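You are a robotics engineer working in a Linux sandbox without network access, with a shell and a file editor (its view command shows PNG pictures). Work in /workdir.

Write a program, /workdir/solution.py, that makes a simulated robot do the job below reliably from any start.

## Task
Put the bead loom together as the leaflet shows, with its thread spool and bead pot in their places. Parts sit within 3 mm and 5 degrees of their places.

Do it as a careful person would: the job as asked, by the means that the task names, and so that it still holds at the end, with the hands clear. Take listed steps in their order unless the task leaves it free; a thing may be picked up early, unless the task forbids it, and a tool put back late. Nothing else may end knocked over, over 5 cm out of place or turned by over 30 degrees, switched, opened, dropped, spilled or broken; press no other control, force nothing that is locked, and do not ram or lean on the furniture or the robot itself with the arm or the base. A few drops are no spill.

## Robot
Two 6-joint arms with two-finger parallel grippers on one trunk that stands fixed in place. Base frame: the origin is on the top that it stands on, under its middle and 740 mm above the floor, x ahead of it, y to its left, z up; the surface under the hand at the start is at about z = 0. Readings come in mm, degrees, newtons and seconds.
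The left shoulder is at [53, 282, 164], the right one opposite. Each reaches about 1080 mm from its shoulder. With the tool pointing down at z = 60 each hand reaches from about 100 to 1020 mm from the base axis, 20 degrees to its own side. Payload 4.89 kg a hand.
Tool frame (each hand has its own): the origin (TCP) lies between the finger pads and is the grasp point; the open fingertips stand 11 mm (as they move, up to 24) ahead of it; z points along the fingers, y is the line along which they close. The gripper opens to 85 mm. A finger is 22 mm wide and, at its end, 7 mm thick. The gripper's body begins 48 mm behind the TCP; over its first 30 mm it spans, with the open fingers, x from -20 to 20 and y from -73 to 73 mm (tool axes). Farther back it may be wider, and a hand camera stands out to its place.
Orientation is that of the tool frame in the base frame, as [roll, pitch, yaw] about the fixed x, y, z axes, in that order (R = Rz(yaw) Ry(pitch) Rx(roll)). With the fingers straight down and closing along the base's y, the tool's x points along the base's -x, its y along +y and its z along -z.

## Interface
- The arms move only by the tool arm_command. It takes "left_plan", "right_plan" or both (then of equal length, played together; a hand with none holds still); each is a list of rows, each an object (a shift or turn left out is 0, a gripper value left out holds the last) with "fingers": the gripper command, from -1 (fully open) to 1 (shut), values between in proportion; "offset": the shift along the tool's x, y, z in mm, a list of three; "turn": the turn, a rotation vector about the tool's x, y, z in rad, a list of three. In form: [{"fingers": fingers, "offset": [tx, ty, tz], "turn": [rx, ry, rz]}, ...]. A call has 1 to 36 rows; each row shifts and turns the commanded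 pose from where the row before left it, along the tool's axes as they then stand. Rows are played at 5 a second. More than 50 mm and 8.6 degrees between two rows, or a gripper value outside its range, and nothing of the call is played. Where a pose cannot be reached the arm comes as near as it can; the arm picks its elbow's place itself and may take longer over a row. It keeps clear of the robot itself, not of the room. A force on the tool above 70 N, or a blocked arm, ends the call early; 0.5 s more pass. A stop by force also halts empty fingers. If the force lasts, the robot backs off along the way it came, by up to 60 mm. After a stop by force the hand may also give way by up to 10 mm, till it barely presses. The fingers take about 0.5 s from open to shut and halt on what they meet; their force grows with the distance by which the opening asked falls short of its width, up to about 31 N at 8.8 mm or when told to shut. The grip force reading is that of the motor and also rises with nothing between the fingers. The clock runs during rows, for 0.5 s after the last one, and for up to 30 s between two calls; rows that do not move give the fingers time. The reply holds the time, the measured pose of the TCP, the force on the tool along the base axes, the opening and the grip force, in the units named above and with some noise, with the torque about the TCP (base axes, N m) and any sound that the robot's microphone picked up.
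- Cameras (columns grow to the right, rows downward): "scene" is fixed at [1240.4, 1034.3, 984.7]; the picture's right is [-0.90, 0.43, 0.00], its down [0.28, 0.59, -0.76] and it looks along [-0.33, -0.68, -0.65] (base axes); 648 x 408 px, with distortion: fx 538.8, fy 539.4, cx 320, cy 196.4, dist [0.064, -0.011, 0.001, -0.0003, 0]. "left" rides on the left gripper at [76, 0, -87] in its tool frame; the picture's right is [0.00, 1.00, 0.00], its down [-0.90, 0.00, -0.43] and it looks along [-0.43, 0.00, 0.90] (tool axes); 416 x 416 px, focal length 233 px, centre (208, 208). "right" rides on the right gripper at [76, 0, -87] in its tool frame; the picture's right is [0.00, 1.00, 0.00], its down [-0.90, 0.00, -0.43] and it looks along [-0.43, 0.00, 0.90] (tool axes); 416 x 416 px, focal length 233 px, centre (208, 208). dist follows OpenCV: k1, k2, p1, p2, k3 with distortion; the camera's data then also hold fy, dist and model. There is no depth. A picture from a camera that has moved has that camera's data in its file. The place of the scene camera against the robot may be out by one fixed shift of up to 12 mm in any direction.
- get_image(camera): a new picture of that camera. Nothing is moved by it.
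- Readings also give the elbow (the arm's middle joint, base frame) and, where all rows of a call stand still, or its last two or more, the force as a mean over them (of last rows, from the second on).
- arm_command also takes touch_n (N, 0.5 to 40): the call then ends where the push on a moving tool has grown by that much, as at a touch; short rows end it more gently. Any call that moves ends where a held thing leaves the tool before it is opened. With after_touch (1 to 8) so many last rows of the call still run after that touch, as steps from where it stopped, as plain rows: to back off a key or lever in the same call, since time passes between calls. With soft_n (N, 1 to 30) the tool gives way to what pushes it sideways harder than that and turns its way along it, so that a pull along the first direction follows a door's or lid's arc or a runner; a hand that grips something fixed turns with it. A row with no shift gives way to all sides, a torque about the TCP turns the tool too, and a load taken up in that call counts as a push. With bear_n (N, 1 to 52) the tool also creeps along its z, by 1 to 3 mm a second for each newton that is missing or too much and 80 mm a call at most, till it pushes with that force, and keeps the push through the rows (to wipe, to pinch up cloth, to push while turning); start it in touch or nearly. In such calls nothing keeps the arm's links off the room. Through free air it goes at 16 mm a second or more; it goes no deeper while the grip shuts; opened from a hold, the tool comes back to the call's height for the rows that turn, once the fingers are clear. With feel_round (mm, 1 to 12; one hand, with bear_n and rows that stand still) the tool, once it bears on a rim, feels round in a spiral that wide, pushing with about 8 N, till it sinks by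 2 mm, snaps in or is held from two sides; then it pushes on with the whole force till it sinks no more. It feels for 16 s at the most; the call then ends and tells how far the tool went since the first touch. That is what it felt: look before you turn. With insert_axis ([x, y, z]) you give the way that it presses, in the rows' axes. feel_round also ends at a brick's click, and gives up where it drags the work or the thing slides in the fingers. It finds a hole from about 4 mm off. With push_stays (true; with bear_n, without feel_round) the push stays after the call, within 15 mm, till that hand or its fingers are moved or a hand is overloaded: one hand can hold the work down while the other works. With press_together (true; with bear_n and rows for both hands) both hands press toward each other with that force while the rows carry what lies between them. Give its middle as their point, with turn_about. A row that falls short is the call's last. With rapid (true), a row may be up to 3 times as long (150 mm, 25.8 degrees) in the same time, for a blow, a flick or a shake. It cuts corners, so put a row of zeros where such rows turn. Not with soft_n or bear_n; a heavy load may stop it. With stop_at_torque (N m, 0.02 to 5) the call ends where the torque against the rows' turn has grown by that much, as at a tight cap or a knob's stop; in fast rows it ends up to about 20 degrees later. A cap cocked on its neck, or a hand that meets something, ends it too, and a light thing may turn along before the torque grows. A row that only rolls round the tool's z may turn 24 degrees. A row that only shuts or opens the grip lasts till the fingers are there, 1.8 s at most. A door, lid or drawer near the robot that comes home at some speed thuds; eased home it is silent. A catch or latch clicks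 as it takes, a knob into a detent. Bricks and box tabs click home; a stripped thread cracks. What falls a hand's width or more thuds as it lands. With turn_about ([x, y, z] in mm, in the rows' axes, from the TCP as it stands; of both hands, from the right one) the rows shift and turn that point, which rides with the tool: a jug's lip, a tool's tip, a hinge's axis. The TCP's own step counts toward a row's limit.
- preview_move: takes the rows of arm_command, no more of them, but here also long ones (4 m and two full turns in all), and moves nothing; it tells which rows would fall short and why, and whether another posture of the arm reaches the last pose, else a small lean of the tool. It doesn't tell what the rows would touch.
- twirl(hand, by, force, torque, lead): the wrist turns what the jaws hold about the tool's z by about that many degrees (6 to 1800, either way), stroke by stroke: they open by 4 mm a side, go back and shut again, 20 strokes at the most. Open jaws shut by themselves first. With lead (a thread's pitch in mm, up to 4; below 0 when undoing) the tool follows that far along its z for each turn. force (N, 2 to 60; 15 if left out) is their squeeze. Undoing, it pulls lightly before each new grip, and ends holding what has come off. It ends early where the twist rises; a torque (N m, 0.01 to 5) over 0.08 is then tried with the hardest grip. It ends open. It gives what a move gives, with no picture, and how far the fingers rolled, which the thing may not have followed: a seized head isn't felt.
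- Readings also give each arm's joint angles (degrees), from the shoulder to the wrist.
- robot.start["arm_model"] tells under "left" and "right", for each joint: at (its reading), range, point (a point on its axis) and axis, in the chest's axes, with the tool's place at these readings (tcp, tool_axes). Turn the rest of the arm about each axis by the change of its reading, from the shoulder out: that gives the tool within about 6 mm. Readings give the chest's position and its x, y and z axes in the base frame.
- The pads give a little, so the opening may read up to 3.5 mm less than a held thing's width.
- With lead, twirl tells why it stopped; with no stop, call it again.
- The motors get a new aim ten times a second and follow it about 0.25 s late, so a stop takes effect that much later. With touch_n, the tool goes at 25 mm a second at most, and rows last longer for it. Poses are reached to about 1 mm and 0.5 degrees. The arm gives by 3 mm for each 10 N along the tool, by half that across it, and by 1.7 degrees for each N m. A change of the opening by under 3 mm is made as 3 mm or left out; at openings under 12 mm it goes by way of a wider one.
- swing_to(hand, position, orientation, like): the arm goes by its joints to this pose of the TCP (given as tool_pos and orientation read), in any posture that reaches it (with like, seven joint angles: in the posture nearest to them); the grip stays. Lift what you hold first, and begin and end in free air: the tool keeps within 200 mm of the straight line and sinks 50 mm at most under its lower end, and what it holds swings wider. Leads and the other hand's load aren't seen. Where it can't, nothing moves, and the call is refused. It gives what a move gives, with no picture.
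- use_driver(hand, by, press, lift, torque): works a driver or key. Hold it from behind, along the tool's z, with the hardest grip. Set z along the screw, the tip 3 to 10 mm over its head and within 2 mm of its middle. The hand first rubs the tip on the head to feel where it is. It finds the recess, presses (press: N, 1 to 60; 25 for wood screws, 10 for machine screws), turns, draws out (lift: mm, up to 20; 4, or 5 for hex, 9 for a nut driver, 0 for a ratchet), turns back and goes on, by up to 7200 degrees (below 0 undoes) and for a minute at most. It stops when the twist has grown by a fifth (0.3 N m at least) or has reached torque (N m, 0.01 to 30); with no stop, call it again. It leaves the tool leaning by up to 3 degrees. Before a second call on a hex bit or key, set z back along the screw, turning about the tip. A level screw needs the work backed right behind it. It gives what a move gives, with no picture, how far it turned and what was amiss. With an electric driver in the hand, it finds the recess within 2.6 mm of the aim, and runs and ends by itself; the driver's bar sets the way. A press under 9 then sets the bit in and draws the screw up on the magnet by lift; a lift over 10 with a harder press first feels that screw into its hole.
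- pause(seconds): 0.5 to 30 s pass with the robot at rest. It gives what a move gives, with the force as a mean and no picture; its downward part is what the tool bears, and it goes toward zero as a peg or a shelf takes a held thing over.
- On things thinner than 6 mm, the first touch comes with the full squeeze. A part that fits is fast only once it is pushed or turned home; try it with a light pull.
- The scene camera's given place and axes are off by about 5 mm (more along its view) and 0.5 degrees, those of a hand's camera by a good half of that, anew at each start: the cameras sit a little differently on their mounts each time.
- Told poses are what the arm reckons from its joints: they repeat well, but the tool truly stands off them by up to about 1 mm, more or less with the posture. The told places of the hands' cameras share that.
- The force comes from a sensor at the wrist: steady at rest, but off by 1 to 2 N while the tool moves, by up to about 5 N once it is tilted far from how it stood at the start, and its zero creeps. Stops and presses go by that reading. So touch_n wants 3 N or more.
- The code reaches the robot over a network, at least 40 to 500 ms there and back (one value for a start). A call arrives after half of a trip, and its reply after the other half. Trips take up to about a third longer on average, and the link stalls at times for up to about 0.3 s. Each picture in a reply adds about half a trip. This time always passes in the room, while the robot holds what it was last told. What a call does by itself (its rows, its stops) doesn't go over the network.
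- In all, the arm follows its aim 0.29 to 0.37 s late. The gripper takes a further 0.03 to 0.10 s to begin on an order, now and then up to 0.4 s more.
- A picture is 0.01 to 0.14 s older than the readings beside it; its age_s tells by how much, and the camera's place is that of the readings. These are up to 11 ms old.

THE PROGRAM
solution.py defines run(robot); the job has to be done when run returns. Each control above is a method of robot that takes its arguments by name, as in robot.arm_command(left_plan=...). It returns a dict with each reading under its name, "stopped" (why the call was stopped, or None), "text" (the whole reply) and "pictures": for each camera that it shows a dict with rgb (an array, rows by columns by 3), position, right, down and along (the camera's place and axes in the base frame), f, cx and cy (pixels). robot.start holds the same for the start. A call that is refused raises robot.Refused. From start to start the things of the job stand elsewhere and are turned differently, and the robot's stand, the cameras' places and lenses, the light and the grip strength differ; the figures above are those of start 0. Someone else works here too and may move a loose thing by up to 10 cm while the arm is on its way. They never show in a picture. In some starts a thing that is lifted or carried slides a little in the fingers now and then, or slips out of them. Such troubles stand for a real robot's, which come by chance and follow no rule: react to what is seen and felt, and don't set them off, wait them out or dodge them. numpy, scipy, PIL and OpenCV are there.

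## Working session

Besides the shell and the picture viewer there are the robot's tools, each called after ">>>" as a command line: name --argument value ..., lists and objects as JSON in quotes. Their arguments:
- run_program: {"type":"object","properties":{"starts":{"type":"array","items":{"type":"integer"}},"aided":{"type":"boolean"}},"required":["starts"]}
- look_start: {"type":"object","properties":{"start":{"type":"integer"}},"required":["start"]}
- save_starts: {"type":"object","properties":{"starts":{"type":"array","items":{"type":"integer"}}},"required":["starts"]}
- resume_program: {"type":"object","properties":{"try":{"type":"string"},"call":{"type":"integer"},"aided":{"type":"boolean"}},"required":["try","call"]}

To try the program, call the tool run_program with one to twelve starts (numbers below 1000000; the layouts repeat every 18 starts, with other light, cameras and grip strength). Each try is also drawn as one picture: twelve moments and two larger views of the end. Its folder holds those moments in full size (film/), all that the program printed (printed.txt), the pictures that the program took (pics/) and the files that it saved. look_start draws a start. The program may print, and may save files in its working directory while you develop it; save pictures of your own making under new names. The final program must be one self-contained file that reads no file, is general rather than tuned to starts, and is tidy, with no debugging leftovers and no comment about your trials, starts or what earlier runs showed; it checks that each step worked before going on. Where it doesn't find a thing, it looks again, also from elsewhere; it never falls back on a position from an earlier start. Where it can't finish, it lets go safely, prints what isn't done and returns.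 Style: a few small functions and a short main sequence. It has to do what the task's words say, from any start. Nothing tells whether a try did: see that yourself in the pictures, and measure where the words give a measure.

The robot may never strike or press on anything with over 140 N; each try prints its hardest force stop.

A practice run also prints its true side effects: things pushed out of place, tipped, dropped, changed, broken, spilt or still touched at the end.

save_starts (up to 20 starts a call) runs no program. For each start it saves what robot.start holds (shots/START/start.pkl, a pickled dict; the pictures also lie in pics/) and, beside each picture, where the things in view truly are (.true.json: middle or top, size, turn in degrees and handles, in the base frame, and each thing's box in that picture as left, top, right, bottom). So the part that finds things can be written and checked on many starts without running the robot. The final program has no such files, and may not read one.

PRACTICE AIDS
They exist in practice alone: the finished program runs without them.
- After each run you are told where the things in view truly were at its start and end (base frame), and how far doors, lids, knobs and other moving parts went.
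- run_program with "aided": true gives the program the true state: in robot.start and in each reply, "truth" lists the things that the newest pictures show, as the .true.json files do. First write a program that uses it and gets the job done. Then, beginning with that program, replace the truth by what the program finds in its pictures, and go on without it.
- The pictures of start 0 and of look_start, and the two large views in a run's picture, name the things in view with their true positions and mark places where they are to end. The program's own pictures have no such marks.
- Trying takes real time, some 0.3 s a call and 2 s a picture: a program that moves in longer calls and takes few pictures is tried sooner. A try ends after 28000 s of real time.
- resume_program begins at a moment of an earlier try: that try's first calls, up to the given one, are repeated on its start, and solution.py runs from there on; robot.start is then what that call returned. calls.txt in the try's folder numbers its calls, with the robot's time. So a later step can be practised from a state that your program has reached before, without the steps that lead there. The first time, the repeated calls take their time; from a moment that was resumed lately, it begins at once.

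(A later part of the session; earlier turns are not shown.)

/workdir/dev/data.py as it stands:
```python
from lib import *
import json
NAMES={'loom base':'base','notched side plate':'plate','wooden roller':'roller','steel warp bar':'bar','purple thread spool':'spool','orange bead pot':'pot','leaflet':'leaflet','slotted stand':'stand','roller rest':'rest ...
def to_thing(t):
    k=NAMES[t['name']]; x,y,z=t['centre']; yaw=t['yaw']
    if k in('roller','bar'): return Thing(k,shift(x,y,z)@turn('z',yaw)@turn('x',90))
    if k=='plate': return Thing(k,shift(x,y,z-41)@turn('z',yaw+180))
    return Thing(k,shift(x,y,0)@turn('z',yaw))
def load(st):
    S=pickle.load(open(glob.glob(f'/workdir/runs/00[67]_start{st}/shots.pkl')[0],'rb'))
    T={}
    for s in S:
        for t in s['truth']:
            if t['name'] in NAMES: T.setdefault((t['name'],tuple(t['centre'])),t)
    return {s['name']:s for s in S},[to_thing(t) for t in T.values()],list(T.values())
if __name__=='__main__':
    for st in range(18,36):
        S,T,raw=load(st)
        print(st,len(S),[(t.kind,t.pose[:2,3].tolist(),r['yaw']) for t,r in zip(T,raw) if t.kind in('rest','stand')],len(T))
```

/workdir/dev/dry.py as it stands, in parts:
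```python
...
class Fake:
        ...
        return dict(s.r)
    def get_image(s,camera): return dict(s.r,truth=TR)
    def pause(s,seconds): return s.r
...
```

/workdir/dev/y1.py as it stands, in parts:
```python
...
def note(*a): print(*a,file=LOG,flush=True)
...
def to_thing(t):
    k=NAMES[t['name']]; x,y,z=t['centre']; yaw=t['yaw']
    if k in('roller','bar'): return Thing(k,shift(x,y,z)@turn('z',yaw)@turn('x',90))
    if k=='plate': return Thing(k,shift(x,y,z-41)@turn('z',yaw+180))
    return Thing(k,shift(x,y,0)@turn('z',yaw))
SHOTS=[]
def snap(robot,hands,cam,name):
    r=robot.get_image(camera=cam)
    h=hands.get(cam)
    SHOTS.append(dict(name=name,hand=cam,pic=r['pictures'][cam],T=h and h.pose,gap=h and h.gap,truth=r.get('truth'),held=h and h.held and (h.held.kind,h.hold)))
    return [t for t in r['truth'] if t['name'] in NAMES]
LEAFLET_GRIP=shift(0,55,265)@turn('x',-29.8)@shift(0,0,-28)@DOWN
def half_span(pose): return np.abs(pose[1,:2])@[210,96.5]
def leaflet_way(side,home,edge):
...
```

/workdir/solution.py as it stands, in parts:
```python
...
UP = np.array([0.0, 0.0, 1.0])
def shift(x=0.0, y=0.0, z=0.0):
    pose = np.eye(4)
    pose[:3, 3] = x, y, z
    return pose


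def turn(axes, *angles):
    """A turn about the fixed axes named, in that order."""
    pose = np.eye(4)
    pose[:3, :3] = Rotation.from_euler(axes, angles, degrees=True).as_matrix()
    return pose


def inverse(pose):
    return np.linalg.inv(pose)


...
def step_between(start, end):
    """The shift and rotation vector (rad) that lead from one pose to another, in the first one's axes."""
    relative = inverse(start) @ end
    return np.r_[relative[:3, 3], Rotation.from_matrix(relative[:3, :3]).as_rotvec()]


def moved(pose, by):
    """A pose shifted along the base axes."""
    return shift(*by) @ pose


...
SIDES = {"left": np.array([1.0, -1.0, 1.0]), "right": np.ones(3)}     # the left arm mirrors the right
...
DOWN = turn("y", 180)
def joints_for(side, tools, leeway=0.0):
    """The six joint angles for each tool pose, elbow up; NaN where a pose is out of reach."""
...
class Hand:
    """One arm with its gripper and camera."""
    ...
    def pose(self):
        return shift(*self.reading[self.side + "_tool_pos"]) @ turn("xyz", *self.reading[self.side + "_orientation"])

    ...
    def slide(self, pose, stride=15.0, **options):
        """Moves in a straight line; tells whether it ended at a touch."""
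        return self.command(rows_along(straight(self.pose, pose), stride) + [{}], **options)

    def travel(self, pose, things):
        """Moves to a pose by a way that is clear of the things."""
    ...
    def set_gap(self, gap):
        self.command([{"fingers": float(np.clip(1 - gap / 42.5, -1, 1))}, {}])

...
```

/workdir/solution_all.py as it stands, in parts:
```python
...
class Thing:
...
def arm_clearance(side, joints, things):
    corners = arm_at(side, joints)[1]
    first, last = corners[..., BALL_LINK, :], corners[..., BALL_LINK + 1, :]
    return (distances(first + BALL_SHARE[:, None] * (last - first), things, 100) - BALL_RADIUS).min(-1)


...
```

```bash
cd /workdir && python3 - <<'E'
s=open('dev/y1.py').read()
head=s[:s.index("def half_span")]
body='''
HIGH=[(450,-260,450,0,0),(480,-520,430,0,15)]
LOW=[(800,-450,280,0,0),(820,-230,280,70,0),(790,-50,280,0,-8),(770,-70,280,-70,0)]
def spot(side,x,y,z,yaw,lean):
    m=SIDES[side][1]
    return shift(x,m*y,z)@turn('z',m*yaw)@turn('y',lean)@DOWN
def park(hand,things): hand.travel(spot(hand.side,400,-560,450,0,0),things)
def at(x,y,a): return shift(x,y)@turn('z',a)
def carry_leaflet(hand,lf,way,things,hands):
    for attempt in range(3):
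        way=[lf.pose]+way[1:]
        tools=[np.array([w@LEAFLET_GRIP@turn('z',f) for w in way]) for f in(0,180)]
        q=[np.abs(joints_for(hand.side,t)[:,5]).max() for t in tools]
        tools=tools[int(np.nanargmin(q))]
        hand.set_gap(45)
        hand.travel(tools[0]@shift(0,0,-85),things)
        snap(hand.robot,hands,hand.side,'preleaflet')
        hand.slide(tools[0])
        hand.set_gap(0)
        hand.held,hand.hold=lf,inverse(hand.pose)@lf.pose
        def w(tag):
            r=hand.robot.pause(seconds=0.5); note('W',tag,r[hand.side+'_force'],r[hand.side+'_wrist_torque'],r[hand.side+'_finger_gap'])
        w('shut'); k=0
        try:
            hand.slide(moved(tools[0],12*UP),4); w('up')
            for k,t in enumerate(tools[1:]):
                hand.slide(moved(t,12*UP),20); w(k)
            hand.slide(moved(tools[-1],-4*UP),3,touch_n=5)
            note('leaflet down',hand.pose[2,3]-tools[-1][2,3],hand.gap); ok=True
        except Setback as e:
            note('SETBACK',e); ok=False; snap(hand.robot,hands,hand.side,'lostleaflet'); way=way[k:]
        hand.held=None
        hand.set_gap(45)
        hand.slide(hand.pose@shift(0,0,-85))
        ts=[t for t in snap(hand.robot,hands,hand.side,'postleaflet') if t['name']=='leaflet']
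        t=min(ts,key=lambda t:np.linalg.norm(to_thing(t).pose[:3,3]-lf.pose[:3,3])); n=to_thing(t)
        note('leaflet off',step_between(lf.pose,n.pose),t['tilt']); lf.pose=n.pose
        if ok or t['tilt']>10: return
def run(robot):
    try: run_(robot)
    finally: pickle.dump(SHOTS,open('shots.pkl','wb'))
def run_(robot):
    hands={s:Hand(robot,s) for s in SIDES}
    raw={}
    def learn(ts):
        for t in ts: raw.setdefault((t['name'],tuple(t['centre'])),t)
    for h in hands.values():
        h.slide(moved(h.pose,(450-h.pose[2,3])*UP),30); h.set_gap(0)
    for h in hands.values():
        for i,p in enumerate(HIGH):
            h.slide(spot(h.side,*p),40); learn(snap(robot,hands,h.side,'high%d'%i+h.side))
    things=[to_thing(t) for t in raw.values()]
    for h in hands.values():
        for i,p in enumerate(LOW):
            h.travel(spot(h.side,*p),things); learn(snap(robot,hands,h.side,'low%d'%i+h.side))
        park(h,things)
    things=[to_thing(t) for t in raw.values()]
    A,B=sorted([t for t in things if t.kind=='leaflet'],key=lambda t:-t.pose[1,3])
    cy=A.pose[1,3]; hA,hB=A.pose,B.pose; L,R=hands.values()
    wa=[hA,at(482,cy+30,-90),at(482,cy+310,-90),at(470,cy+310,-45),at(440,cy+310,0)]
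    carry_leaflet(L,A,wa,things,hands); park(L,things)
    carry_leaflet(R,B,[hB,at(490,hB[1,3],90),at(490,cy-10,90)],things,hands)
    carry_leaflet(R,B,[hB,at(490,cy-610,90)],things,hands)
    carry_leaflet(R,B,[hB,at(490,hB[1,3],90),hB],things,hands); park(R,things)
    carry_leaflet(L,A,wa[::-1],things,hands); park(L,things)
'''
open('dev/y2.py','w').write(head+body)
E
cat src/*.py dev/y2.py > solution.py; export OMP_NUM_THREADS=1; sed -i "s/return dict(s.r,truth=TR)/return dict(s.r,truth=TR)/" dev/dry.py; python3 dev/dry.py 5 2>&1 | tail -5;  grep -E "SETBACK" /tmp/dry5/log.txt
```

```text
    tools=tools[int(np.nanargmin(q))]
                    ~~~~~~~~~~~~^^^
    raise ValueError("All-NaN slice encountered")
ValueError: All-NaN slice encountered
```

```bash
cd /workdir && cat > /tmp/t.py <<'E'
import sys; sys.path.insert(0,'/workdir/dev')
from lib import *
np.set_printoptions(precision=0,suppress=True,linewidth=170)
LG=shift(0,55,265)@turn('x',-29.8)@shift(0,0,-28)@DOWN
def at(x,y,a): return shift(x,y)@turn('z',a)
for side,ps in(('right',[(530,-200,87),(490,-200,90),(490,0,90),(490,125,90),(490,275,90),(490,-325,90),(490,-475,90)]),('left',[(554,285,-90),(482,595,-90),(440,595,0),(440,445,0),(490,275,90),(490,-200,90)])):
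    for p in ps:
        q=[joints_for(side,at(*p)@LG@turn('z',f),40) for f in(0,180)]
        print(side,p,*q,arm_clearance(side,q[0][None],[Thing('leaflet',at(*p))]))
E
python3 /tmp/t.py; tail -3 /tmp/dry5/log.txt
```

```text
right (530, -200, 87) [ 16. -10. 128. 146.  99. -73.] [ 16. -10. 128. 146.  99. 107.] [61.]
right (490, -200, 90) [ 17. -17. 132. 144.  98. -75.] [ 17. -17. 132. 144.  98. 105.] [61.]
right (490, 0, 90) [ 42.   5. 112. 140. 109. -52.] [ 42.   5. 112. 140. 109. 128.] [61.]
right (490, 125, 90) [ 51.  19.  94. 132. 113. -43.] [ 51.  19.  94. 132. 113. 137.] [61.]
right (490, 275, 90) [ 59.  37.  65. 119. 115. -35.] [ 59.  37.  65. 119. 115. 145.] [61.]
right (490, -325, 90) [ -9. -29. 139. 140.  86. -97.] [ -9. -29. 139. 140.  86.  83.] [61.]
right (490, -475, 90) [ -41.  -32.  139.  130.   71. -127.] [-41. -32. 139. 130.  71.  53.] [61.]
left (554, 285, -90) [  0.  25.  72.  67.  90. -90.] [ 0. 25. 72. 67. 90. 90.] [61.]
left (482, 595, -90) [ -29.   16.   85.   75.  104. -116.] [-29.  16.  85.  75. 104.  64.] [61.]
left (440, 595, 0) [-57.   3. 101.  78.  74. -60.] [-57.   3. 101.  78.  74. 120.] [61.]
left (440, 445, 0) [-45. -10. 114.  82.  69. -49.] [-45. -10. 114.  82.  69. 131.] [61.]
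left (490, 275, 90) [  2. -24. 137. 142.  91.  92.] [  2. -24. 137. 142.  91. -88.] [61.]
left (490, -200, 90) [ 55.  27.  81. 126. 114. 141.] [ 55.  27.  81. 126. 114. -39.] [61.]
right 118.40000000000076 2 {} [448.9 275.  236.7] 45.0 [0.0, 0.0, 0.0] None
right 121.20000000000078 9 {} [406.7 275.  310.5] 45.0 [0.0, 0.0, 0.0] None
leaflet off [ 10.   -64.     4.     0.    -0.    -3.14] 0
```

>>> run_program --starts '[41,42,58,61,62,63,64,65]' --aided true

```text
start 41: the program ran to its end; ended at 220 s after 119 calls; force stops 0; side effects: none; picture: runs/012_start41/film.png
truly, at the start (base frame, mm): loom base middle [826.0, 49.0, 26.0], turned 100.0 degrees; notched side plate middle [857.0, -327.0, 46.0], turned 9.0 degrees; notched side plate middle [850.0, -282.0, 46.0], turned 9.0 degrees; notched side plate middle [843.0, -236.0, 46.0], turned 9.0 degrees; notched side plate middle [835.0, -191.0, 46.0], turned 9.0 degrees; wooden roller middle [984.0, 34.0, 11.0], turned 44.0 degrees; steel warp bar middle [991.0, 285.0, 6.0], turned -38.0 degrees; wooden roller middle [930.0, 551.0, 12.0], turned 104.0 degrees; steel warp bar middle [824.0, 463.0, 6.0], turned -24.0 degrees; purple thread spool middle [699.0, 36.0, 19.0], turned 159.0 degrees; orange bead pot middle [833.0, 327.0, 18.0], turned -25.0 degrees; leaflet middle [554.0, 285.0, 133.0], turned -90.0 degrees; leaflet middle [527.0, -200.0, 133.0], turned 87.0 degrees; blue gemstone middle [308.0, 267.0, 13.0], turned -90.0 degrees; green gemstone middle [308.0, 374.0, 12.0], turned -90.0 degrees; red gemstone middle [250.0, 322.0, 14.0], turned -90.0 degrees
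truly, at the end (base frame, mm): loom base middle [826.0, 49.0, 26.0], turned 100.0 degrees; notched side plate middle [857.0, -327.0, 46.0], turned 9.0 degrees; notched side plate middle [850.0, -282.0, 46.0], turned 9.0 degrees; notched side plate middle [843.0, -236.0, 46.0], turned 9.0 degrees; notched side plate middle [835.0, -191.0, 46.0], turned 9.0 degrees; wooden roller middle [984.0, 34.0, 11.0], turned 44.0 degrees; steel warp bar middle [991.0, 285.0, 6.0], turned -38.0 degrees; wooden roller middle [930.0, 551.0, 12.0], turned 104.0 degrees; steel warp bar middle [824.0, 463.0, 6.0], turned -24.0 degrees; purple thread spool middle [699.0, 36.0, 19.0], turned 159.0 degrees; orange bead pot middle [833.0, 327.0, 18.0], turned -25.0 degrees; jump ring wire spool middle [400.0, -670.0, 75.0], turned 180.0 degrees

start 42: the program ran to its end; ended at 247 s after 119 calls; force stops 0; side effects: none; picture: runs/012_start42/film.png
truly, at the start (base frame, mm): loom base middle [834.0, -77.0, 26.0], turned 79.0 degrees; notched side plate middle [811.0, -447.0, 46.0], turned 4.0 degrees; notched side plate middle [807.0, -401.0, 46.0], turned 4.0 degrees; notched side plate middle [803.0, -355.0, 46.0], turned 4.0 degrees; notched side plate middle [800.0, -309.0, 46.0], turned 4.0 degrees; wooden roller middle [979.0, -69.0, 11.0], turned -156.0 degrees; steel warp bar middle [752.0, 262.0, 6.0], turned -159.0 degrees; wooden roller middle [1001.0, 51.0, 11.0], turned -64.0 degrees; steel warp bar middle [887.0, 334.0, 6.0], turned -98.0 degrees; purple thread spool middle [841.0, -562.0, 19.0], turned 11.0 degrees; orange bead pot middle [824.0, 201.0, 18.0], turned -111.0 degrees; leaflet middle [554.0, 135.0, 133.0], turned -90.0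 degrees; leaflet middle [540.0, -339.0, 133.0], turned 86.0 degrees; green gemstone middle [308.0, 224.0, 12.0], turned -90.0 degrees; blue gemstone middle [308.0, 117.0, 13.0], turned -90.0 degrees; green gemstone middle [250.0, 227.0, 12.0], turned -90.0 degrees
truly, at the end (base frame, mm): loom base middle [834.0, -77.0, 26.0], turned 79.0 degrees; notched side plate middle [811.0, -447.0, 46.0], turned 4.0 degrees; notched side plate middle [807.0, -401.0, 46.0], turned 4.0 degrees; notched side plate middle [803.0, -355.0, 46.0], turned 4.0 degrees; notched side plate middle [800.0, -309.0, 46.0], turned 4.0 degrees; wooden roller middle [979.0, -69.0, 11.0], turned -156.0 degrees; steel warp bar middle [752.0, 262.0, 6.0], turned -159.0 degrees; wooden roller middle [1001.0, 51.0, 11.0], turned -64.0 degrees; steel warp bar middle [887.0, 334.0, 6.0], turned -98.0 degrees; purple thread spool middle [841.0, -562.0, 19.0], turned 11.0 degrees; orange bead pot middle [824.0, 201.0, 18.0], turned -111.0 degrees

start 58: the program ran to its end; ended at 226 s after 119 calls; force stops 0; side effects: none; picture: runs/012_start58/film.png
truly, at the start (base frame, mm): loom base middle [875.0, -14.0, 26.0], turned -90.0 degrees; notched side plate middle [934.0, -385.0, 46.0], turned 18.0 degrees; notched side plate middle [920.0, -341.0, 46.0], turned 18.0 degrees; notched side plate middle [906.0, -297.0, 46.0], turned 18.0 degrees; notched side plate middle [892.0, -253.0, 46.0], turned 18.0 degrees; wooden roller middle [794.0, 337.0, 11.0], turned 78.0 degrees; steel warp bar middle [894.0, 182.0, 6.0], turned -90.0 degrees; wooden roller middle [793.0, 267.0, 11.0], turned -82.0 degrees; steel warp bar middle [868.0, 440.0, 6.0], turned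 -73.0 degrees; purple thread spool middle [1023.0, -230.0, 19.0], turned 141.0 degrees; orange bead pot middle [747.0, 198.0, 18.0], turned 24.0 degrees; leaflet middle [554.0, 235.0, 133.0], turned -90.0 degrees; jump ring wire spool middle [400.0, -720.0, 75.0], turned -180.0 degrees; blue gemstone middle [308.0, 217.0, 13.0], turned -90.0 degrees; red sorting dish middle [270.0, -860.0, 76.0], turned -180.0 degrees; green gemstone middle [308.0, 324.0, 12.0], turned -90.0 degrees
truly, at the end (base frame, mm): loom base middle [875.0, -14.0, 26.0], turned -90.0 degrees; notched side plate middle [934.0, -385.0, 46.0], turned 18.0 degrees; notched side plate middle [920.0, -341.0, 46.0], turned 18.0 degrees; notched side plate middle [906.0, -297.0, 46.0], turned 18.0 degrees; notched side plate middle [892.0, -253.0, 46.0], turned 18.0 degrees; wooden roller middle [794.0, 337.0, 11.0], turned 78.0 degrees; steel warp bar middle [894.0, 182.0, 6.0], turned -90.0 degrees; wooden roller middle [793.0, 267.0, 11.0], turned -82.0 degrees; steel warp bar middle [868.0, 440.0, 6.0], turned -73.0 degrees; purple thread spool middle [1023.0, -230.0, 19.0], turned 141.0 degrees; orange bead pot middle [747.0, 198.0, 18.0], turned 24.0 degrees; jump ring wire spool middle [400.0, -720.0, 75.0], turned -180.0 degrees

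start 61: the program ran to its end; ended at 248 s after 119 calls; force stops 0; side effects: none; picture: runs/012_start61/film.png
truly, at the start (base frame, mm): loom base middle [836.0, -90.0, 26.0], turned 90.0 degrees; notched side plate middle [962.0, -429.0, 46.0], turned 35.0 degrees; notched side plate middle [936.0, -392.0, 46.0], turned 35.0 degrees; notched side plate middle [909.0, -354.0, 46.0], turned 35.0 degrees; notched side plate middle [883.0, -316.0, 46.0], turned 35.0 degrees; wooden roller middle [975.0, 31.0, 11.0], turned -141.0 degrees; steel warp bar middle [930.0, 124.0, 12.0], turned -93.0 degrees; wooden roller middle [726.0, 80.0, 11.0], turned 165.0 degrees; steel warp bar middle [819.0, 321.0, 6.0], turned 24.0 degrees; purple thread spool middle [742.0, -395.0, 19.0], turned -2.0 degrees; orange bead pot middle [703.0, -175.0, 18.0], turned -6.0 degrees; leaflet middle [554.0, 135.0, 133.0], turned -90.0 degrees; jump ring wire spool middle [400.0, -820.0, 75.0], turned 180.0 degrees; green gemstone middle [308.0, 224.0, 12.0], turned -90.0 degrees; green gemstone middle [250.0, 227.0, 12.0], turned -90.0 degrees; red gemstone middle [250.0, 172.0, 14.0], turned -90.0 degrees
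truly, at the end (base frame, mm): loom base middle [836.0, -90.0, 26.0], turned 90.0 degrees; notched side plate middle [962.0, -429.0, 46.0], turned 35.0 degrees; notched side plate middle [936.0, -392.0, 46.0], turned 35.0 degrees; notched side plate middle [909.0, -354.0, 46.0], turned 35.0 degrees; notched side plate middle [883.0, -316.0, 46.0], turned 35.0 degrees; wooden roller middle [975.0, 31.0, 11.0], turned -141.0 degrees; steel warp bar middle [930.0, 124.0, 12.0], turned -93.0 degrees; wooden roller middle [726.0, 80.0, 11.0], turned 165.0 degrees; steel warp bar middle [819.0, 321.0, 6.0], turned 24.0 degrees; purple thread spool middle [742.0, -395.0, 19.0], turned -2.0 degrees; orange bead pot middle [703.0, -175.0, 18.0], turned -6.0 degrees

start 62: the program ran to its end; ended at 223 s after 119 calls; force stops 0; side effects: none; picture: runs/012_start62/film.png
truly, at the start (base frame, mm): loom base middle [896.0, -28.0, 26.0], turned 176.0 degrees; notched side plate middle [903.0, -288.0, 46.0], turned 15.0 degrees; notched side plate middle [891.0, -244.0, 46.0], turned 15.0 degrees; notched side plate middle [879.0, -200.0, 46.0], turned 15.0 degrees; notched side plate middle [867.0, -155.0, 46.0], turned 15.0 degrees; wooden roller middle [769.0, 248.0, 11.0], turned -131.0 degrees; steel warp bar middle [871.0, 481.0, 6.0], turned -31.0 degrees; wooden roller middle [969.0, 482.0, 11.0], turned -144.0 degrees; steel warp bar middle [712.0, 374.0, 6.0], turned 4.0 degrees; purple thread spool middle [863.0, -413.0, 19.0], turned 34.0 degrees; orange bead pot middle [825.0, 375.0, 18.0], turned -79.0 degrees; jump ring wire spool middle [400.0, -670.0, 75.0], turned -180.0 degrees; red sorting dish middle [270.0, -810.0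, 76.0], turned -180.0 degrees; jar lid middle [500.0, -890.0, 128.0], turned 180.0 degrees; clasp jar middle [500.0, -890.0, 93.0], turned -180.0 degrees
truly, at the end (base frame, mm): loom base middle [896.0, -28.0, 26.0], turned 176.0 degrees; notched side plate middle [903.0, -288.0, 46.0], turned 15.0 degrees; notched side plate middle [891.0, -244.0, 46.0], turned 15.0 degrees; notched side plate middle [879.0, -200.0, 46.0], turned 15.0 degrees; notched side plate middle [867.0, -155.0, 46.0], turned 15.0 degrees; wooden roller middle [769.0, 248.0, 11.0], turned -131.0 degrees; steel warp bar middle [871.0, 481.0, 6.0], turned -31.0 degrees; wooden roller middle [969.0, 482.0, 11.0], turned -144.0 degrees; steel warp bar middle [712.0, 374.0, 6.0], turned 4.0 degrees; purple thread spool middle [863.0, -413.0, 19.0], turned 34.0 degrees; orange bead pot middle [825.0, 375.0, 18.0], turned -79.0 degrees; jump ring wire spool middle [400.0, -670.0, 75.0], turned -180.0 degrees

start 63: the program ran to its end; ended at 224 s after 119 calls; force stops 0; side effects: none; picture: runs/012_start63/film.png
truly, at the start (base frame, mm): loom base middle [838.0, 16.0, 26.0], turned 91.0 degrees; notched side plate middle [852.0, -360.0, 46.0], turned 9.0 degrees; notched side plate middle [845.0, -314.0, 46.0], turned 9.0 degrees; notched side plate middle [838.0, -269.0, 46.0], turned 9.0 degrees; notched side plate middle [831.0, -224.0, 46.0], turned 9.0 degrees; wooden roller middle [984.0, 99.0, 11.0], turned 167.0 degrees; steel warp bar middle [841.0, 286.0, 6.0], turned -180.0 degrees; wooden roller middle [970.0, 421.0, 15.0], turned -18.0 degrees; steel warp bar middle [719.0, 292.0, 6.0], turned -7.0 degrees; purple thread spool middle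 [728.0, 35.0, 19.0], turned -143.0 degrees; orange bead pot middle [970.0, -24.0, 18.0], turned -58.0 degrees; leaflet middle [563.0, -232.0, 133.0], turned 81.0 degrees; leaflet middle [554.0, 235.0, 133.0], turned -90.0 degrees; slotted stand middle [842.0, -292.0, 8.0], turned 99.0 degrees; green gemstone middle [308.0, 324.0, 12.0], turned -90.0 degrees; blue gemstone middle [308.0, 217.0, 13.0], turned -90.0 degrees
truly, at the end (base frame, mm): loom base middle [838.0, 16.0, 26.0], turned 91.0 degrees; notched side plate middle [852.0, -360.0, 46.0], turned 9.0 degrees; notched side plate middle [845.0, -314.0, 46.0], turned 9.0 degrees; notched side plate middle [838.0, -269.0, 46.0], turned 9.0 degrees; notched side plate middle [831.0, -224.0, 46.0], turned 9.0 degrees; wooden roller middle [984.0, 99.0, 11.0], turned 167.0 degrees; steel warp bar middle [841.0, 286.0, 6.0], turned -180.0 degrees; wooden roller middle [970.0, 421.0, 15.0], turned -18.0 degrees; steel warp bar middle [719.0, 292.0, 6.0], turned -7.0 degrees; purple thread spool middle [728.0, 35.0, 19.0], turned -143.0 degrees; orange bead pot middle [970.0, -24.0, 18.0], turned -58.0 degrees; jump ring wire spool middle [400.0, -720.0, 75.0], turned 180.0 degrees

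start 64: the program ran to its end; ended at 230 s after 119 calls; force stops 0; side effects: none; picture: runs/012_start64/film.png
truly, at the start (base frame, mm): loom base middle [885.0, -34.0, 26.0], turned -133.0 degrees; notched side plate middle [881.0, -442.0, 46.0], turned -11.0 degrees; notched side plate middle [890.0, -397.0, 46.0], turned -11.0 degrees; notched side plate middle [898.0, -352.0, 46.0], turned -11.0 degrees; notched side plate middle [907.0, -307.0, 46.0], turned -11.0 degrees; wooden roller middle [943.0, 179.0, 22.0], turned 85.0 degrees; steel warp bar middle [959.0, 413.0, 6.0], turned 30.0 degrees; wooden roller middle [770.0, 316.0, 11.0], turned 27.0 degrees; steel warp bar middle [885.0, 288.0, 10.0], turned 38.0 degrees; purple thread spool middle [793.0, -234.0, 19.0], turned 65.0 degrees; orange bead pot middle [704.0, 184.0, 18.0], turned 161.0 degrees; leaflet middle [554.0, 185.0, 133.0], turned -90.0 degrees; leaflet middle [518.0, -285.0, 133.0], turned 79.0 degrees; slotted stand middle [894.0, -374.0, 8.0], turned 79.0 degrees
truly, at the end (base frame, mm): loom base middle [885.0, -34.0, 26.0], turned -133.0 degrees; notched side plate middle [881.0, -442.0, 46.0], turned -11.0 degrees; notched side plate middle [890.0, -397.0, 46.0], turned -11.0 degrees; notched side plate middle [898.0, -352.0, 46.0], turned -11.0 degrees; notched side plate middle [907.0, -307.0, 46.0], turned -11.0 degrees; wooden roller middle [943.0, 179.0, 22.0], turned 85.0 degrees; steel warp bar middle [959.0, 413.0, 6.0], turned 30.0 degrees; wooden roller middle [770.0, 316.0, 11.0], turned 27.0 degrees; steel warp bar middle [885.0, 288.0, 10.0], turned 38.0 degrees; purple thread spool middle [793.0, -234.0, 19.0], turned 65.0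 degrees; orange bead pot middle [704.0, 184.0, 18.0], turned 161.0 degrees; jump ring wire spool middle [400.0, -770.0, 75.0], turned 180.0 degrees

start 65: the program ran to its end; ended at 227 s after 119 calls; force stops 0; side effects: none; picture: runs/012_start65/film.png
truly, at the start (base frame, mm): loom base middle [821.0, -89.0, 26.0], turned 97.0 degrees; notched side plate middle [962.0, -477.0, 46.0], turned 26.0 degrees; notched side plate middle [942.0, -435.0, 46.0], turned 26.0 degrees; notched side plate middle [922.0, -394.0, 46.0], turned 26.0 degrees; notched side plate middle [902.0, -352.0, 46.0], turned 26.0 degrees; wooden roller middle [739.0, 220.0, 11.0], turned -120.0 degrees; steel warp bar middle [934.0, 353.0, 6.0], turned -117.0 degrees; wooden roller middle [989.0, 37.0, 11.0], turned -82.0 degrees; steel warp bar middle [858.0, 211.0, 12.0], turned 49.0 degrees; purple thread spool middle [996.0, -214.0, 19.0], turned -109.0 degrees; orange bead pot middle [804.0, 128.0, 18.0], turned -81.0 degrees; leaflet middle [534.0, -322.0, 133.0], turned 91.0 degrees; leaflet middle [554.0, 135.0, 133.0], turned -90.0 degrees; green gemstone middle [308.0, 224.0, 12.0], turned -90.0 degrees; blue gemstone middle [308.0, 117.0, 13.0], turned -90.0 degrees; green gemstone middle [250.0, 227.0, 12.0], turned -90.0 degrees
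truly, at the end (base frame, mm): loom base middle [821.0, -89.0, 26.0], turned 97.0 degrees; notched side plate middle [962.0, -477.0, 46.0], turned 26.0 degrees; notched side plate middle [942.0, -435.0, 46.0], turned 26.0 degrees; notched side plate middle [922.0, -394.0, 46.0], turned 26.0 degrees; notched side plate middle [902.0, -352.0, 46.0], turned 26.0 degrees; wooden roller middle [739.0, 220.0, 11.0], turned -120.0 degrees; steel warp bar middle [934.0, 353.0, 6.0], turned -117.0 degrees; wooden roller middle [989.0, 37.0, 11.0], turned -82.0 degrees; steel warp bar middle [858.0, 211.0, 12.0], turned 49.0 degrees; purple thread spool middle [996.0, -214.0, 19.0], turned -109.0 degrees; orange bead pot middle [804.0, 128.0, 18.0], turned -81.0 degrees
```

```bash
cd /workdir; for s in 41 42 58 61 62 63 64 65; do echo "--- $s" $(grep -E "^(SETBACK|leaflet)" runs/012_start$s/log.txt | awk '/down/{printf "d%.1f ",$3; next} /off/{gsub(/[\[\]]/," "); printf "(%.0f,%.0f,%.2f) ",$3,$4,$8; next} {print}'); done; grep -E "^W" runs/012_start41/log.txt | cut -c1-70 | head -24
```

```text
--- 41 d0.9 (-0,1,-0.00) d-0.0 (0,-0,0.00) d-0.2 (-0,-0,0.00) d0.3 (-1,2,0.01) d13.0 (-17,-9,-0.01)
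--- 42 d1.0 (0,2,-0.00) d0.3 (-0,2,0.00) d-0.5 (0,0,-0.01) d0.1 (1,2,0.00) d0.3 (-1,1,0.00)
--- 58 d-0.0 (0,1,0.01) d-1.0 (0,1,0.01) d0.4 (-1,3,-0.01) d1.1 (1,2,0.00) d0.1 (0,2,-0.00)
--- 61 d0.9 (-1,2,0.00) d12.7 (1,-8,-0.00) d12.2 (16,-6,-0.01) d-0.1 (0,-0,0.00) d-0.6 (0,2,0.00)
--- 62 d2.1 (-0,3,-0.01) d-0.1 (-1,2,0.01) d8.5 (0,-3,0.00) d0.6 (0,1,-0.00) d6.1 (1,-1,-0.00)
--- 63 d0.6 (1,2,0.00) d13.2 (-23,-6,-0.00) d9.4 (19,-4,0.00) d-0.1 (0,3,0.00) d0.4 (0,1,0.00)
--- 64 d1.2 (1,0,0.01) d-0.1 (-1,1,0.00) d0.5 (-0,0,0.00) d0.7 (1,-1,-0.00) d0.1 (-0,1,0.00)
--- 65 d0.5 (-0,1,-0.00) d0.4 (0,1,0.00) d0.4 (-1,2,-0.01) d0.4 (0,2,0.00) d0.1 (0,1,-0.00)
W shut [1.2, -1.1, -0.8] [0.11, 0.07, -0.12] 3.2
W up [0.2, -0.5, -4.1] [0.07, -0.06, -0.04] 2.8
W 0 [0.6, -0.4, -4.4] [0.07, 0.02, -0.03] 2.8
W 1 [0.4, -0.9, -4.7] [0.12, 0.0, -0.06] 2.8
W 2 [0.3, -1.7, -3.9] [0.25, -0.02, -0.13] 2.8
W 3 [0.7, -1.0, -3.1] [0.26, 0.06, -0.12] 2.8
W shut [-1.3, 0.3, 0.2] [0.02, -0.07, -0.05] 2.8
W up [-1.1, 0.2, -3.3] [-0.01, -0.04, -0.02] 2.8
W 0 [-0.4, 0.2, -2.4] [0.0, 0.12, -0.01] 2.8
W 1 [-0.4, 0.1, -2.5] [-0.01, 0.09, -0.01] 2.8
W shut [-1.3, 0.4, -0.1] [-0.03, -0.07, -0.06] 2.8
W up [-0.4, 0.6, -2.8] [-0.06, 0.1, -0.04] 2.8
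W 0 [-0.8, 0.8, -2.6] [-0.08, 0.07, -0.06] 2.8
W shut [-1.1, 0.4, 0.5] [0.04, -0.07, -0.06] 3.2
W up [-0.4, 0.3, -3.3] [-0.02, 0.04, -0.01] 2.8
W 0 [-1.0, -0.1, -2.6] [0.03, 0.03, 0.01] 2.8
W 1 [-1.6, 0.1, -2.7] [0.03, -0.05, 0.02] 2.8
W shut [0.7, -1.2, -0.4] [0.13, 0.15, -0.08] 2.8
W up [0.3, -1.2, -4.1] [0.19, 0.03, -0.1] 2.8
W 0 [0.1, -0.8, -4.3] [0.14, 0.0, -0.11] 2.8
W 1 [0.3, 0.0, -4.8] [0.01, 0.04, 0.0] 2.8
W 2 [-0.1, 1.7, 1.5] [-0.04, 0.14, -0.1] 3.2
W 3 [-1.6, 1.2, 1.6] [0.02, 0.18, -0.03] 2.8
```

```bash
cd /workdir && export OMP_NUM_THREADS=1
A="[[cpark,(480,cy-612,90)],[(cpark[0],cy+280,0),(480,cy-612,90)],[(cpark[0],cy+280,0),(480,cy-40,90)]]"
(python3 dev/f4.py "$A" $(seq 18 26) > /tmp/v1.txt &
python3 dev/f4.py "$A" $(seq 27 35) > /tmp/v2.txt; wait); cat /tmp/v1.txt /tmp/v2.txt | sed -E 's/ [a-z]+:[lr][0-4]\/[lr][0-4]\/[lr][0-4]\b//g'
```

```text
0 185 pl:l5/l5/r2 sp:--/--/r2 ro:l17/l17/-- ba:l5/l8/l8
1 185 ro:l8/l8/-- ba:l2/l4/l5 ba:l5/l5/l9
2 235 pl:--/--/r5 ro:l9/l9/-- ba:l7/l7/l7
3 185 pl:r8/r8/r2 ro:--/--/r6 ba:l7/l11/l11
4 235 pl:--/--/r5 sp:--/--/r1 ro:l3/l3/r5 ba:l5/l6/l7
5 285 pl:l5/l5/r5 ro:l5/l5/-- ba:l7/l7/l12
6 135 ro:l9/l9/r8 ro:l12/l12/r19 ba:l6/--/--
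7 135 ro:l6/l6/-- ba:l3/l3/l5 ba:l5/l6/l6
8 285 pl:l4/l4/r5 ro:l5/l7/-- ba:l6/l6/--
9 235 pl:--/--/r4 ro:l6/l6/r14
10 185 pl:r6/r6/r3 pl:--/--/r3 ro:l3/l3/l7 ba:l8/l8/l8
11 135 ro:l7/l7/-- ba:l9/l10/l10 ba:r18/r18/--
12 285 pl:--/--/r4 ro:l3/l3/l8
13 235 ro:l7/l8/-- ba:l6/l6/r8
14 285 pl:l5/l5/r3 pl:--/--/--!!! ba:l4/l5/l6
15 135 ro:l5/l5/l8 ba:l4/l5/l5 ba:l6/l5/l5
16 235 po:l1/l1/l6
17 235 pl:l6/l6/-- sp:r5/r5/r1 ba:l4/l9/l9 ba:l9/l10/l10
```

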